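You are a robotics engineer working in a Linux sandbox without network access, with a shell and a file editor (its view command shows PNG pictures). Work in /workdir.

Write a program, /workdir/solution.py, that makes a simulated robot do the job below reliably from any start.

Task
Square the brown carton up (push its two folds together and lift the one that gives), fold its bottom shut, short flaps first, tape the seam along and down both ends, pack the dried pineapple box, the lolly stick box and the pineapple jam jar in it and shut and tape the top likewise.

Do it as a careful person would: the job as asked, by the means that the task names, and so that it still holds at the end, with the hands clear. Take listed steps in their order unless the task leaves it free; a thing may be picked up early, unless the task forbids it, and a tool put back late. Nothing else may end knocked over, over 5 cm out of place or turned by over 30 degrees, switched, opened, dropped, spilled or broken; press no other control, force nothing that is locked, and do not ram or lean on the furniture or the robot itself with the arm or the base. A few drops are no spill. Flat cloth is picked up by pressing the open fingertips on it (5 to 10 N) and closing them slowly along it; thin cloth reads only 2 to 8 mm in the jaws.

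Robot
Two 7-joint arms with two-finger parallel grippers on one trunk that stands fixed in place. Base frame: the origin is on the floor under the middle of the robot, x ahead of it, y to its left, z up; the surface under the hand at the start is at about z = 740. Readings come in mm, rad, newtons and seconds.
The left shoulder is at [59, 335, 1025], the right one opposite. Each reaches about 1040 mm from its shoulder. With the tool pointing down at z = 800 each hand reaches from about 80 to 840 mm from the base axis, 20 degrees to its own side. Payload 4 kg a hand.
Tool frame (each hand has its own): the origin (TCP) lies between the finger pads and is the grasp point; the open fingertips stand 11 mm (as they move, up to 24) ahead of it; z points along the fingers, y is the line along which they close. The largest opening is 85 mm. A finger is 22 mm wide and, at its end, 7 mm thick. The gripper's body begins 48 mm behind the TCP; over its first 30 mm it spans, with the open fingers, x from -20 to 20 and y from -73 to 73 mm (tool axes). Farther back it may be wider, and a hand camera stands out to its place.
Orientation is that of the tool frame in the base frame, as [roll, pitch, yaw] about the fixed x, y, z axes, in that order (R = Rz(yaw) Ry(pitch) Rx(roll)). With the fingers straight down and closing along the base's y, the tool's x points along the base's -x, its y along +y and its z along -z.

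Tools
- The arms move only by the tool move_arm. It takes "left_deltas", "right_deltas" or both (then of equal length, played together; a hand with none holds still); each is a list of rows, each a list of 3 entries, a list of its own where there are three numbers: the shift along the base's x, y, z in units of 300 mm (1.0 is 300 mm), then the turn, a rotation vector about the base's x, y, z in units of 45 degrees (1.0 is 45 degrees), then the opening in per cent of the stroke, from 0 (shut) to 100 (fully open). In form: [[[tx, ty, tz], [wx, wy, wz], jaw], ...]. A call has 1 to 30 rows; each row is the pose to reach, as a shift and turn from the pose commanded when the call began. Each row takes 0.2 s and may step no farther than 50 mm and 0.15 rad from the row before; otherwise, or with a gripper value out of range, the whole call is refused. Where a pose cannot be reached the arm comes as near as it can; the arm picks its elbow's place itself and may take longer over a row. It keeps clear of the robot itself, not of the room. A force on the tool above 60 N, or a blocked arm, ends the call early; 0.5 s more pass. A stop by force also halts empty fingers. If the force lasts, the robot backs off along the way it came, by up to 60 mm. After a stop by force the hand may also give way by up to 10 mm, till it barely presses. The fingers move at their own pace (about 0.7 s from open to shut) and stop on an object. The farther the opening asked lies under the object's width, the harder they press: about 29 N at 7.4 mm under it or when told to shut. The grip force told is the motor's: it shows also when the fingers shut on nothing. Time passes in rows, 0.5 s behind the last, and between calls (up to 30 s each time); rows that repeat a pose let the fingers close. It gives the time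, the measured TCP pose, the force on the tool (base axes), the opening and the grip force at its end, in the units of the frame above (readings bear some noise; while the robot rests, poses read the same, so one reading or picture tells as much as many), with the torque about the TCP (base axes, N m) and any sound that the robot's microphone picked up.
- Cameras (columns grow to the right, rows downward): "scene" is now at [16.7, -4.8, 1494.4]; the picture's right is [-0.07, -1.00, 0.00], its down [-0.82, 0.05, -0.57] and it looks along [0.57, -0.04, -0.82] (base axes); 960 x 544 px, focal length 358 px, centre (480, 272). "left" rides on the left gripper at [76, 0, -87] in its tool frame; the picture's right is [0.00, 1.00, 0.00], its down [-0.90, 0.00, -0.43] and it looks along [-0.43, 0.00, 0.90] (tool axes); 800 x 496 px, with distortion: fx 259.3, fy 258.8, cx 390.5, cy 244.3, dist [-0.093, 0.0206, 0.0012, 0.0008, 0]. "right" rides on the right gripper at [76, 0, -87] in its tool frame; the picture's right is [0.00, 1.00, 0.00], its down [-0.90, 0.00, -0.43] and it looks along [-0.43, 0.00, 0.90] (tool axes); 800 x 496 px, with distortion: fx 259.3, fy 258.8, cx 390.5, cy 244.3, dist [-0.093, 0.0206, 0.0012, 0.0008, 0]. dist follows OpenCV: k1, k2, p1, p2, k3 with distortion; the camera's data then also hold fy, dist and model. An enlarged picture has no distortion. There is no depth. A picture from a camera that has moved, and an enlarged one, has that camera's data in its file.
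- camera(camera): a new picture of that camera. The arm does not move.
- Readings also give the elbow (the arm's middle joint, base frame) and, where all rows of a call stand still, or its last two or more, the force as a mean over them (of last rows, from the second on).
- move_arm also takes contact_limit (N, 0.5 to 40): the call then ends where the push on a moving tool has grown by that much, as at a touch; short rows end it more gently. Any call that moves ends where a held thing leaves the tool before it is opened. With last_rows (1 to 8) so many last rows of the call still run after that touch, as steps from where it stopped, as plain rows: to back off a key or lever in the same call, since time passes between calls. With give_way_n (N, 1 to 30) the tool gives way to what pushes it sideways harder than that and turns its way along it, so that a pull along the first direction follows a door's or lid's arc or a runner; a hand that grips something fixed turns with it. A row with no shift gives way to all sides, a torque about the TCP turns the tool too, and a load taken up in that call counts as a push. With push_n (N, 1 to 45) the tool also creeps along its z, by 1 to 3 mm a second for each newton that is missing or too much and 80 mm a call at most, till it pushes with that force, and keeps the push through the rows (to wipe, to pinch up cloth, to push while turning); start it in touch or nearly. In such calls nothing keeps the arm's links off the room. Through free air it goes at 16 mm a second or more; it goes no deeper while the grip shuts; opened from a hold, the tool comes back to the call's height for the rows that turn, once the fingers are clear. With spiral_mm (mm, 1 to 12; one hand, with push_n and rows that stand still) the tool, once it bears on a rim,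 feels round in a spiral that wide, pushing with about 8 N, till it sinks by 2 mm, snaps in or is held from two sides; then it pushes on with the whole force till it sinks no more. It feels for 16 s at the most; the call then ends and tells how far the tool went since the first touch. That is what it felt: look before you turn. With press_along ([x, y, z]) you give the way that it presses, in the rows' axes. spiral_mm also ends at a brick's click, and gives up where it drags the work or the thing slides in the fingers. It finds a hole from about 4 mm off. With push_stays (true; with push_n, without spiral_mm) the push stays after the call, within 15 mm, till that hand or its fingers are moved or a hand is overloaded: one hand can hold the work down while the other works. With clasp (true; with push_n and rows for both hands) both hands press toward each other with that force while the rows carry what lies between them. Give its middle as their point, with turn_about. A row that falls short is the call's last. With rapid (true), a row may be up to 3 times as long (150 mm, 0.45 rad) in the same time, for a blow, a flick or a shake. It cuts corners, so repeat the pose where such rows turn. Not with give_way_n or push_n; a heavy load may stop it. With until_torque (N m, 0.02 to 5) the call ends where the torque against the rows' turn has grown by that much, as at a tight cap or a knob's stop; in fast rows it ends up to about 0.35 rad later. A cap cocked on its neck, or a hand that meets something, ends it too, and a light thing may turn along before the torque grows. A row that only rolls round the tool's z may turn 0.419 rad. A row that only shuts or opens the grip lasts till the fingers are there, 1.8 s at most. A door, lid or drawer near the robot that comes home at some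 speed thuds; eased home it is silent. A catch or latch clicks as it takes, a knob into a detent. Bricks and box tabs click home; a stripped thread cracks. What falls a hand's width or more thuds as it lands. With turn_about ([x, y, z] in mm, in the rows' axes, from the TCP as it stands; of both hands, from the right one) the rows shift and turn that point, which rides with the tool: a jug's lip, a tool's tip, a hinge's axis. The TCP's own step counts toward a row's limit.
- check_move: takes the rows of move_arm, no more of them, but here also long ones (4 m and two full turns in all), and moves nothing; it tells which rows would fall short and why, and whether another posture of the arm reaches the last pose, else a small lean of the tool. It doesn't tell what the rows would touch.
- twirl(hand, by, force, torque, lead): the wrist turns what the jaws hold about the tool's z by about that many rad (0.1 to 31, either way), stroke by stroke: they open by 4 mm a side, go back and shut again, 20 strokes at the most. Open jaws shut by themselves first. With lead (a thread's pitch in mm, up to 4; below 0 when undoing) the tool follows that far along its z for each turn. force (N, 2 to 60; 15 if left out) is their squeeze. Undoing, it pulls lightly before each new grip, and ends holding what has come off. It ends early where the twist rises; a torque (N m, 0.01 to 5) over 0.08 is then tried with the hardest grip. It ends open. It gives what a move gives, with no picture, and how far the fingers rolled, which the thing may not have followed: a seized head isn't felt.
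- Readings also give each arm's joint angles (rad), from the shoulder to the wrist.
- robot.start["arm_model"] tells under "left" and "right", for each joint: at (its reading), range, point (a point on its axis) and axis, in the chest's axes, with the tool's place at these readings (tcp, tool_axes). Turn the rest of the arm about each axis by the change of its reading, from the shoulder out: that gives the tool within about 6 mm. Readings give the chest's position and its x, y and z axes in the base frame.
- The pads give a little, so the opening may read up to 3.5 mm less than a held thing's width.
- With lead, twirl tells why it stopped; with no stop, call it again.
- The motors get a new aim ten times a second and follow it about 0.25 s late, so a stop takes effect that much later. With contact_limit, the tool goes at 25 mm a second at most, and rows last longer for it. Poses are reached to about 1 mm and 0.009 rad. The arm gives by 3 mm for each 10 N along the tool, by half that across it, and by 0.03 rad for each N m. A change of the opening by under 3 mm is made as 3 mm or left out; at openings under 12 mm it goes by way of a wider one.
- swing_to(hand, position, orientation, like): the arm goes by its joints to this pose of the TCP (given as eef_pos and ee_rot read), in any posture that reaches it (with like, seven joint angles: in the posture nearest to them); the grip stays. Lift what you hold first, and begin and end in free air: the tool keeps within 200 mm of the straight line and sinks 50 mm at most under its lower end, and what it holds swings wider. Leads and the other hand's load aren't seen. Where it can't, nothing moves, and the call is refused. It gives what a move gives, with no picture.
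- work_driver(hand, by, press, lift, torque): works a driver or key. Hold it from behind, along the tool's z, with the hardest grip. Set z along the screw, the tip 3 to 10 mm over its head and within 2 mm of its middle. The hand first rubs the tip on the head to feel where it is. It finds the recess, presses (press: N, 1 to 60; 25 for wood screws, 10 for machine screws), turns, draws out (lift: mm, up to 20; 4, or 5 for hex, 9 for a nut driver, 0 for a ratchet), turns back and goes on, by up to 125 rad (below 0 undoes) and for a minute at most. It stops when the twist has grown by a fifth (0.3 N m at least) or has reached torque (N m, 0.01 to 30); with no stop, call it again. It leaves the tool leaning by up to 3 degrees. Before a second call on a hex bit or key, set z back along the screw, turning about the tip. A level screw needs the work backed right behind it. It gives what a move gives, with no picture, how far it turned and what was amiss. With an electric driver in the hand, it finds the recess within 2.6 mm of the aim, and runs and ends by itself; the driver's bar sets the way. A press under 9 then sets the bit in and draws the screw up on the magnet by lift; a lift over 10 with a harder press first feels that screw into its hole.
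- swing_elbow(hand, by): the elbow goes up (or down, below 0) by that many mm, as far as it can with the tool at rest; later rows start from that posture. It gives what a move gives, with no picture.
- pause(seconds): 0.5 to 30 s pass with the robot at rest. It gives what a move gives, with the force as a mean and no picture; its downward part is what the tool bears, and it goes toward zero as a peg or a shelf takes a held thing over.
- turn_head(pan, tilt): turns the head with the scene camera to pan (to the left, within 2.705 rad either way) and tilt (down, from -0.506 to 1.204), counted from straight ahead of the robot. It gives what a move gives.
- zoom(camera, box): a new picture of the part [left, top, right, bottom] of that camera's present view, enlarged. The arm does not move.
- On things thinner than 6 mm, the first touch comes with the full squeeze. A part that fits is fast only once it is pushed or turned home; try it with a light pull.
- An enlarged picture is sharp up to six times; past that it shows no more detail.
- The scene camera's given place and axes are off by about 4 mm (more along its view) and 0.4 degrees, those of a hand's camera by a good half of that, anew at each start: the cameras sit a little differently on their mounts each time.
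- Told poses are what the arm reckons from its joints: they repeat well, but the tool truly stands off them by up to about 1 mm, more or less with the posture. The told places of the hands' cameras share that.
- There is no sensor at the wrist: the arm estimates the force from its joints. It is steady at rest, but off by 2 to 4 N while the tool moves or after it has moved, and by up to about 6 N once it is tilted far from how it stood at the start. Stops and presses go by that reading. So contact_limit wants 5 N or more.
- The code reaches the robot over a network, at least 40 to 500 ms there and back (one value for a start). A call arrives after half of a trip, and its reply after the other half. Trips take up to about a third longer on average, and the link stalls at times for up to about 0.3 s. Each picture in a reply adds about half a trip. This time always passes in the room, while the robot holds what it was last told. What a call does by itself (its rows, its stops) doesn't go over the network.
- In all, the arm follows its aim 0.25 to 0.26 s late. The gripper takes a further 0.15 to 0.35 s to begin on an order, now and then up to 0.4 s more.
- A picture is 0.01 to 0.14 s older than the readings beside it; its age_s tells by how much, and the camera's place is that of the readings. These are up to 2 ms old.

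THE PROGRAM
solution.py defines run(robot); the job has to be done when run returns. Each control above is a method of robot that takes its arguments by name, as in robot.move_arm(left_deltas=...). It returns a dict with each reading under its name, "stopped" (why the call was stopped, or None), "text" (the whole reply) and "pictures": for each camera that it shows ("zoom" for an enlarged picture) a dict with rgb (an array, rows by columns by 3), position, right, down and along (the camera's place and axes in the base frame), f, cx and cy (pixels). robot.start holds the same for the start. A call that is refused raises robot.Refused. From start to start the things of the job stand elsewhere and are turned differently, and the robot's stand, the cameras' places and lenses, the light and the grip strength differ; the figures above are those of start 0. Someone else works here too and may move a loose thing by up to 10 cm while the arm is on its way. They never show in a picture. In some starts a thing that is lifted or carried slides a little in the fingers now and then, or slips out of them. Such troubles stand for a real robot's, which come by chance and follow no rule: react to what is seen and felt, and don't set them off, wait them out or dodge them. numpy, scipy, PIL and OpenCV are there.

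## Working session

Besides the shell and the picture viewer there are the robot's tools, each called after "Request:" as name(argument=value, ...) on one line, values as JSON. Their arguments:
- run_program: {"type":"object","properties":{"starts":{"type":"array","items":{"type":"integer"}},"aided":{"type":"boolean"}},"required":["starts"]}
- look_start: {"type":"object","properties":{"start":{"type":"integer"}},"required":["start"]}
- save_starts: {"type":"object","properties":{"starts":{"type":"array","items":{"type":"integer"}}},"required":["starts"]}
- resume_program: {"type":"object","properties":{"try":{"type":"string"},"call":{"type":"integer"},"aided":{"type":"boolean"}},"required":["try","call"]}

Start 0 reads:
clock: 0.0
left_eef_pos: [509.8, 186.9, 1035.5]
left_ee_rot: [-3.14, 0.0, 3.141]
left_wrist_force: [0.0, 0.0, 0.0]
left_wrist_torque: [0.0, 0.0, 0.0]
left_opening: 85.1
left_grip_force: 0.1
left_joint angles: [-0.185, 0.525, -0.826, 1.361, 0.38, 1.417, 2.513]
left_elbow: [261.9, 375.2, 1390.9]
right_eef_pos: [491.0, -353.8, 1054.3]
right_ee_rot: [-3.14, -0.002, -3.14]
right_wrist_force: [0.0, 0.0, 0.0]
right_wrist_torque: [0.0, 0.0, 0.0]
right_opening: 85.1
right_grip_force: 0.2
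right_joint angles: [0.73, 0.487, 1.248, 1.501, -0.459, 1.484, -2.62]
right_elbow: [217.0, -203.0, 1393.9]
chest position: [0.0, -0.0, 1024.6]
chest axes: [[1.0, 0.0004, 0.0], [-0.0004, 1.0, 0.0], [0.0, 0.0, 1.0]]
head pan, tilt: [-0.066, 0.96]
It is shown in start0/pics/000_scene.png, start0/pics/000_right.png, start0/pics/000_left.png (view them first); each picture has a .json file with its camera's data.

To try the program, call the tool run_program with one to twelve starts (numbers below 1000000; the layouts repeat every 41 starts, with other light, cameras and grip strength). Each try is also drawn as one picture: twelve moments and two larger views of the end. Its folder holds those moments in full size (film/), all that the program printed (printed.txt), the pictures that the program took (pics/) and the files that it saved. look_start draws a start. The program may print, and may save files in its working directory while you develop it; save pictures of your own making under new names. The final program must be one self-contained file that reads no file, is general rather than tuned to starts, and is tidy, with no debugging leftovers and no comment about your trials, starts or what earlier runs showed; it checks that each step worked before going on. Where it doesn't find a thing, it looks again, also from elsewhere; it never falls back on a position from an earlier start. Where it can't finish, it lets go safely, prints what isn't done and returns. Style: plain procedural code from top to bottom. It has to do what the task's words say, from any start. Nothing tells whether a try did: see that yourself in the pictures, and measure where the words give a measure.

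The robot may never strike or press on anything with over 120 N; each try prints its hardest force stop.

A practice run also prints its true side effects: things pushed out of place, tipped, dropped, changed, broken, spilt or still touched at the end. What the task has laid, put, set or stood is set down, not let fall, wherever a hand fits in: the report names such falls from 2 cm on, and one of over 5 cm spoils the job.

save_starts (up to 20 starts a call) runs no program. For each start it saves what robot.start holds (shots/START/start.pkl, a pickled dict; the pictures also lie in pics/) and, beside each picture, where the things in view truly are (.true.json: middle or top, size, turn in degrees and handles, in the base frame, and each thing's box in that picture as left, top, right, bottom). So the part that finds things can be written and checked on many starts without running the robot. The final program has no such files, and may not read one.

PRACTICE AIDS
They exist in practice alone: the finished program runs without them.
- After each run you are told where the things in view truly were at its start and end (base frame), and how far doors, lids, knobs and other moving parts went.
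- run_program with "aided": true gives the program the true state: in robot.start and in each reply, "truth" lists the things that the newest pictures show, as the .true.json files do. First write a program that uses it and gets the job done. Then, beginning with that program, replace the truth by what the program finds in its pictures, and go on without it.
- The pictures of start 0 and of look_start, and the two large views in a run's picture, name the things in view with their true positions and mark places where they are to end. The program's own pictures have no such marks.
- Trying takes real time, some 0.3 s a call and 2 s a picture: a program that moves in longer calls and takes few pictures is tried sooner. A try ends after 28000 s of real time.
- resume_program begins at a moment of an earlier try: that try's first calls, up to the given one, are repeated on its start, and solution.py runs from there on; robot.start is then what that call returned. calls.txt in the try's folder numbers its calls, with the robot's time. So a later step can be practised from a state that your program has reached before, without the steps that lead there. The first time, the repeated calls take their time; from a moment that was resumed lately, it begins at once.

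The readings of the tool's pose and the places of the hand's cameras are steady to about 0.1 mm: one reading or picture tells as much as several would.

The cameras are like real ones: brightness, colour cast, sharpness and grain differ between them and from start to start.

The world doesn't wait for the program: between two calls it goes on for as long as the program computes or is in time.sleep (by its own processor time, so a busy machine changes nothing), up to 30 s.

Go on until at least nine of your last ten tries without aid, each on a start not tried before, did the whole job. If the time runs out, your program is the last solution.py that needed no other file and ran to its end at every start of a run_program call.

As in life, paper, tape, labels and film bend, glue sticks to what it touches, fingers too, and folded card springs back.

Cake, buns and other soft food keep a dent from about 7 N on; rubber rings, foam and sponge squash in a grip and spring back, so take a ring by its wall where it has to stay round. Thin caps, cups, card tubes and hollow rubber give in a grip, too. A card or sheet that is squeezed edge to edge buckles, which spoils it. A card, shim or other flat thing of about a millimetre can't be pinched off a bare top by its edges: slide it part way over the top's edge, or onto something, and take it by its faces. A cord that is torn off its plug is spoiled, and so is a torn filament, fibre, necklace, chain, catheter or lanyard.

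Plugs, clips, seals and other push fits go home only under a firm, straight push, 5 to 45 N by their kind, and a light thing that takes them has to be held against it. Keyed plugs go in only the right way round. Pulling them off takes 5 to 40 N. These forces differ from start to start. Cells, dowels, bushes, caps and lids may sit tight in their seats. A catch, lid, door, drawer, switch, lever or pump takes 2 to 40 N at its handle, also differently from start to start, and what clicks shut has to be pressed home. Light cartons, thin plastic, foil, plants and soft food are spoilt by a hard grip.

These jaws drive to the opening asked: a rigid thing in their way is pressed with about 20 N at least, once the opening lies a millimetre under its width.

```bash
cd /workdir; ls -laR . | head -50; cat start0/pics/*.json; nproc; free -g; python3 -V
```

```text
.:
total 16
drwxr-xr-x  4 agent agent 4096 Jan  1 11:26 .
drwxr-xr-x 22 root  root  4096 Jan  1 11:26 ..
drwxr-xr-x  2 agent agent 4096 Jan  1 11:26 pics
drwxr-xr-x  3 agent agent 4096 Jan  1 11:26 start0

./pics:
total 8
drwxr-xr-x 2 agent agent 4096 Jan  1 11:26 .
drwxr-xr-x 4 agent agent 4096 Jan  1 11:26 ..

./start0:
total 12
drwxr-xr-x 3 agent agent 4096 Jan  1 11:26 .
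drwxr-xr-x 4 agent agent 4096 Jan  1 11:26 ..
drwxr-xr-x 2 agent agent 4096 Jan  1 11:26 pics

./start0/pics:
total 1708
drwxr-xr-x 2 agent agent   4096 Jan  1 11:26 .
drwxr-xr-x 3 agent agent   4096 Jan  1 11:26 ..
-rw-r--r-- 1 agent agent    272 Jan  1  1970 000_left.json
-rw-r--r-- 1 agent agent 504094 Jan  1  1970 000_left.png
-rw-r--r-- 1 agent agent    268 Jan  1  1970 000_right.json
-rw-r--r-- 1 agent agent 456523 Jan  1  1970 000_right.png
-rw-r--r-- 1 agent agent    194 Jan  1  1970 000_scene.json
-rw-r--r-- 1 agent agent 759359 Jan  1  1970 000_scene.png
{"position": [433.7, 187.8, 1122.7], "right": [0.0019, 1.0, -0.0026], "down": [0.9029, -0.0006, 0.4299], "along": [0.4299, -0.0032, -0.9029], "f": 259.3, "cx": 390.5, "cy": 244.3, "fy": 258.8, "dist": [-0.093, 0.0206, 0.0012, 0.0008, 0], "model": "radial", "age_s": 0.033}{"position": [415.9, -353.8, 1141.8], "right": [0.0, 1.0, -0.0034], "down": [0.9031, 0.0014, 0.4294], "along": [0.4294, -0.003, -0.9031], "f": 259.3, "cx": 390.5, "cy": 244.3, "fy": 258.8, "dist": [-0.093, 0.0206, 0.0012, 0.0008, 0], "model": "radial", "age_s": 0.025}{"position": [16.7, -4.8, 1494.4], "right": [-0.0658, -0.9978, 0.0], "down": [-0.8171, 0.0539, -0.574], "along": [0.5728, -0.0378, -0.8188], "f": 358.5, "cx": 480.0, "cy": 272.0, "age_s": 0.045}2
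               total        used        free      shared  buff/cache   available
Mem:               3           0           3           0           0           3
Swap:              0           0           0
Python 3.13.15
```

View /workdir/start0/pics/000_scene.png

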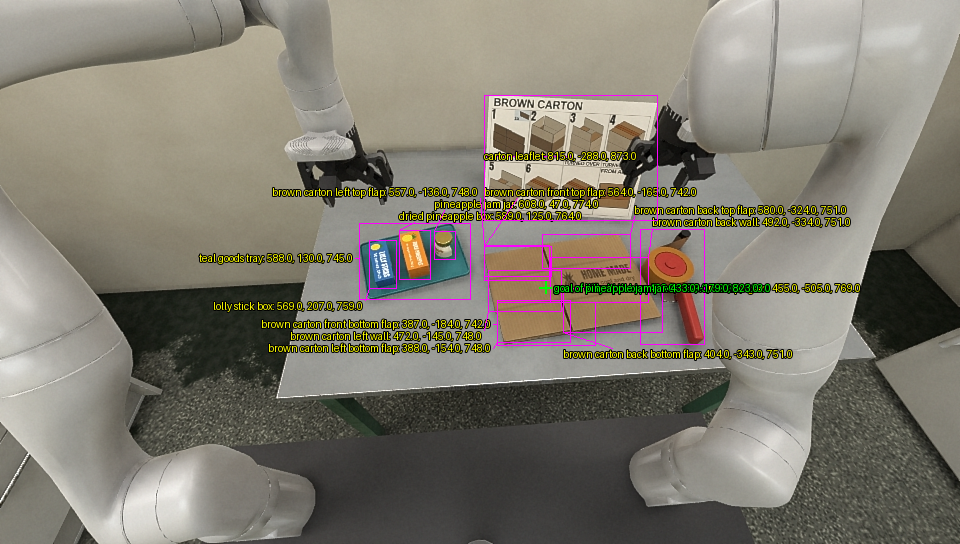

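View /workdir/start0/pics/000_right.png

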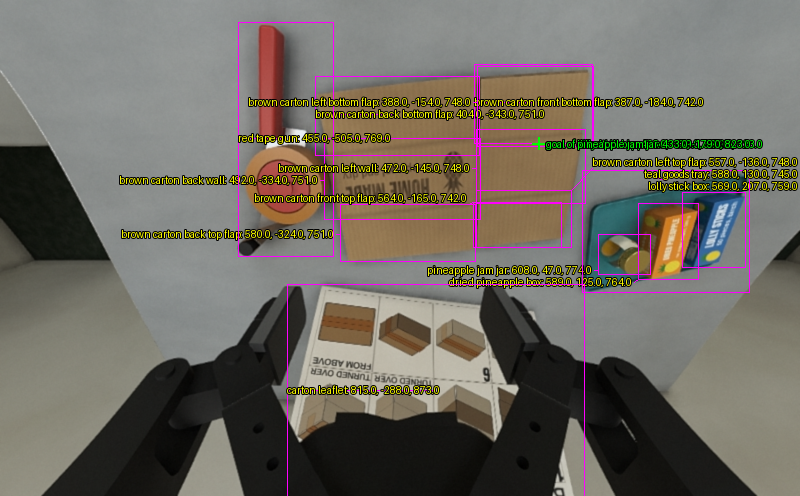

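View /workdir/start0/pics/000_left.png

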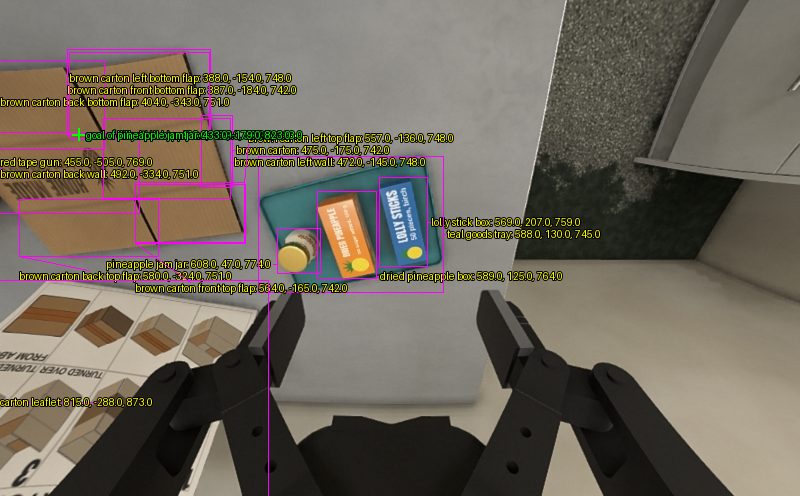

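Request:
save_starts(starts=[0,1,2,3,4,5,6,7,8,9,10,11,12,13,14,15,16,17,18,19])

```text
shots/0: start.pkl, pics/000_scene.true.json, pics/000_right.true.json, pics/000_left.true.json
shots/1: start.pkl, pics/000_scene.true.json, pics/000_right.true.json, pics/000_left.true.json
shots/2: start.pkl, pics/000_scene.true.json, pics/000_right.true.json, pics/000_left.true.json
shots/3: start.pkl, pics/000_scene.true.json, pics/000_right.true.json, pics/000_left.true.json
shots/4: start.pkl, pics/000_scene.true.json, pics/000_right.true.json, pics/000_left.true.json
shots/5: start.pkl, pics/000_scene.true.json, pics/000_right.true.json, pics/000_left.true.json
shots/6: start.pkl, pics/000_scene.true.json, pics/000_right.true.json, pics/000_left.true.json
shots/7: start.pkl, pics/000_scene.true.json, pics/000_right.true.json, pics/000_left.true.json
shots/8: start.pkl, pics/000_scene.true.json, pics/000_right.true.json, pics/000_left.true.json
shots/9: start.pkl, pics/000_scene.true.json, pics/000_right.true.json, pics/000_left.true.json
shots/10: start.pkl, pics/000_scene.true.json, pics/000_right.true.json, pics/000_left.true.json
shots/11: start.pkl, pics/000_scene.true.json, pics/000_right.true.json, pics/000_left.true.json
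shots/12: start.pkl, pics/000_scene.true.json, pics/000_right.true.json, pics/000_left.true.json
shots/13: start.pkl, pics/000_scene.true.json, pics/000_right.true.json, pics/000_left.true.json
shots/14: start.pkl, pics/000_scene.true.json, pics/000_right.true.json, pics/000_left.true.json
shots/15: start.pkl, pics/000_scene.true.json, pics/000_right.true.json, pics/000_left.true.json
shots/16: start.pkl, pics/000_scene.true.json, pics/000_right.true.json, pics/000_left.true.json
shots/17: start.pkl, pics/000_scene.true.json, pics/000_right.true.json, pics/000_left.true.json
shots/18: start.pkl, pics/000_scene.true.json, pics/000_right.true.json, pics/000_left.true.json
shots/19: start.pkl, pics/000_scene.true.json, pics/000_right.true.json, pics/000_left.true.json
```

```bash
cd /workdir; ls -R shots | head -30; cat shots/0/pics/*scene.true.json; pip list 2>/dev/null
```

```text
shots:
0
1
10
11
12
13
14
15
16
17
18
19
2
3
4
5
6
7
8
9

shots/0:
pics
start.pkl

shots/0/pics:
000_left.json
000_left.png
000_left.true.json
{"time_s": 0.0, "things": [{"name": "brown carton", "centre": [475.0, -175.0, 742.0], "size": [220.0, 96.0, 4.0], "yaw": -84.0, "tilt": 0, "foot_top_z": [740.0, 743.0]}, {"name": "dried pineapple box", "centre": [589.0, 125.0, 764.0], "size": [120.0, 52.0, 40.0], "yaw": -166.0, "tilt": 0, "foot_top_z": [744.0, 784.0], "box": [399, 230, 430, 279]}, {"name": "brown carton inside", "top": [433.0, -179.0, 823.0], "size": [208.0, 148.0], "yaw": -84.0}, {"name": "lolly stick box", "centre": [569.0, 207.0, 759.0], "size": [125.0, 45.0, 30.0], "yaw": -166.0, "tilt": 0, "foot_top_z": [744.0, 774.0], "box": [369, 240, 396, 288]}, {"name": "pineapple jam jar", "centre": [608.0, 47.0, 774.0], "size": [52.0, 52.0, 60.0], "yaw": -166.0, "tilt": 0, "foot_top_z": [744.0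, 804.0], "box": [434, 231, 455, 259]}, {"name": "brown carton back wall", "centre": [492.0, -334.0, 751.0], "moves": "turns", "axis": [-0.99, -0.11, 0.0], "pivot": [504.0, -443.0, 749.0], "now": 178.0, "shut_open": [90.0, 0.0], "box": [550, 257, 648, 302]}, {"name": "teal goods tray", "centre": [588.0, 130.0, 745.0], "size": [180.0, 260.0, 11.0], "yaw": -166.0, "tilt": 0, "foot_top_z": [740.0, 751.0], "box": [359, 223, 470, 299]}, {"name": "brown carton back bottom flap", "centre": [404.0, -343.0, 751.0], "handles": [[375.0, -382.0, 751.0]], "moves": "turns", "axis": [0.11, -0.99, 0.0], "pivot": [444.0, -339.0, 751.0], "now": 0.0, "shut_open": [90.0, 0.0], "box": [563, 288, 662, 332]}, {"name": "brown carton back top flap", "centre": [580.0, -324.0, 751.0], "handles": [[613.0, -321.0, 751.0]], "moves": "turns", "axis": [-0.11, 0.99, 0.0], "pivot": [540.0, -328.0, 751.0], "now": 0.0, "shut_open": [90.0, 0.0], "box": [542, 234, 630, 268]}, {"name": "red tape gun", "centre": [455.0, -505.0, 769.0], "size": [307.0, 125.0, 58.0], "yaw": -9.0, "tilt": 0, "foot_top_z": [740.0, 798.0], "handles": [[360.0, -507.0, 769.0]], "box": [640, 229, 704, 344]}, {"name": "brown carton front bottom flap", "centre": [387.0, -184.0, 742.0], "handles": [[351.0, -152.0, 742.0]], "moves": "turns", "axis": [-0.11, 0.99, 0.0], "pivot": [427.0, -180.0, 742.0], "now": 0.0, "shut_open": [90.0, 0.0], "box": [497, 302, 595, 345]}, {"name": "brown carton left wall", "centre": [472.0, -145.0, 748.0], "moves": "turns", "axis": [-0.99, -0.11, 0.0], "pivot": [481.0, -224.0, 749.0], "now": 2.0, "shut_open": [90.0, 0.0], "box": [488, 270, 561, 311]}, {"name": "brown carton front top flap", "centre": [564.0, -165.0, 742.0], "handles": [[596.0, -162.0, 742.0]], "moves": "turns", "axis": [0.11, -0.99, 0.0], "pivot":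 [523.0, -169.0, 742.0], "now": 0.0, "shut_open": [90.0, 0.0], "box": [484, 246, 551, 276]}, {"name": "brown carton left bottom flap", "centre": [388.0, -154.0, 748.0], "handles": [[358.0, -182.0, 749.0]], "moves": "turns", "axis": [0.11, -0.99, 0.03], "pivot": [428.0, -149.0, 748.0], "now": 0.0, "shut_open": [90.0, 0.0], "box": [497, 300, 570, 342]}, {"name": "brown carton left top flap", "centre": [557.0, -136.0, 748.0], "handles": [[589.0, -132.0, 748.0]], "moves": "turns", "axis": [-0.11, 0.99, -0.03], "pivot": [516.0, -140.0, 748.0], "now": 0.0, "shut_open": [90.0, 0.0], "box": [484, 245, 549, 280]}, {"name": "carton leaflet", "centre": [815.0, -288.0, 873.0], "size": [420.0, 193.0, 265.0], "yaw": -99.0, "tilt": 0, "foot_top_z": [740.0, 1005.0], "box": [484, 95, 657, 220]}]}
```

Request:
save_starts(starts=[20,21,22,23,24,25,26,27,28,29,30,31,32,33,34,35,36,37,38,39])

```text
shots/20: start.pkl, pics/000_scene.true.json, pics/000_right.true.json, pics/000_left.true.json
shots/21: start.pkl, pics/000_scene.true.json, pics/000_right.true.json, pics/000_left.true.json
shots/22: start.pkl, pics/000_scene.true.json, pics/000_right.true.json, pics/000_left.true.json
shots/23: start.pkl, pics/000_scene.true.json, pics/000_right.true.json, pics/000_left.true.json
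shots/24: start.pkl, pics/000_scene.true.json, pics/000_right.true.json, pics/000_left.true.json
shots/25: start.pkl, pics/000_scene.true.json, pics/000_right.true.json, pics/000_left.true.json
shots/26: start.pkl, pics/000_scene.true.json, pics/000_right.true.json, pics/000_left.true.json
shots/27: start.pkl, pics/000_scene.true.json, pics/000_right.true.json, pics/000_left.true.json
shots/28: start.pkl, pics/000_scene.true.json, pics/000_right.true.json, pics/000_left.true.json
shots/29: start.pkl, pics/000_scene.true.json, pics/000_right.true.json, pics/000_left.true.json
shots/30: start.pkl, pics/000_scene.true.json, pics/000_right.true.json, pics/000_left.true.json
shots/31: start.pkl, pics/000_scene.true.json, pics/000_right.true.json, pics/000_left.true.json
shots/32: start.pkl, pics/000_scene.true.json, pics/000_right.true.json, pics/000_left.true.json
shots/33: start.pkl, pics/000_scene.true.json, pics/000_right.true.json, pics/000_left.true.json
shots/34: start.pkl, pics/000_scene.true.json, pics/000_right.true.json, pics/000_left.true.json
shots/35: start.pkl, pics/000_scene.true.json, pics/000_right.true.json, pics/000_left.true.json
shots/36: start.pkl, pics/000_scene.true.json, pics/000_right.true.json, pics/000_left.true.json
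shots/37: start.pkl, pics/000_scene.true.json, pics/000_right.true.json, pics/000_left.true.json
shots/38: start.pkl, pics/000_scene.true.json, pics/000_right.true.json, pics/000_left.true.json
shots/39: start.pkl, pics/000_scene.true.json, pics/000_right.true.json, pics/000_left.true.json
```

Request:
save_starts(starts=[40,41,42,43])

```text
shots/40: start.pkl, pics/000_scene.true.json, pics/000_right.true.json, pics/000_left.true.json
shots/41: start.pkl, pics/000_scene.true.json, pics/000_right.true.json, pics/000_left.true.json
shots/42: start.pkl, pics/000_scene.true.json, pics/000_right.true.json, pics/000_left.true.json
shots/43: start.pkl, pics/000_scene.true.json, pics/000_right.true.json, pics/000_left.true.json
```

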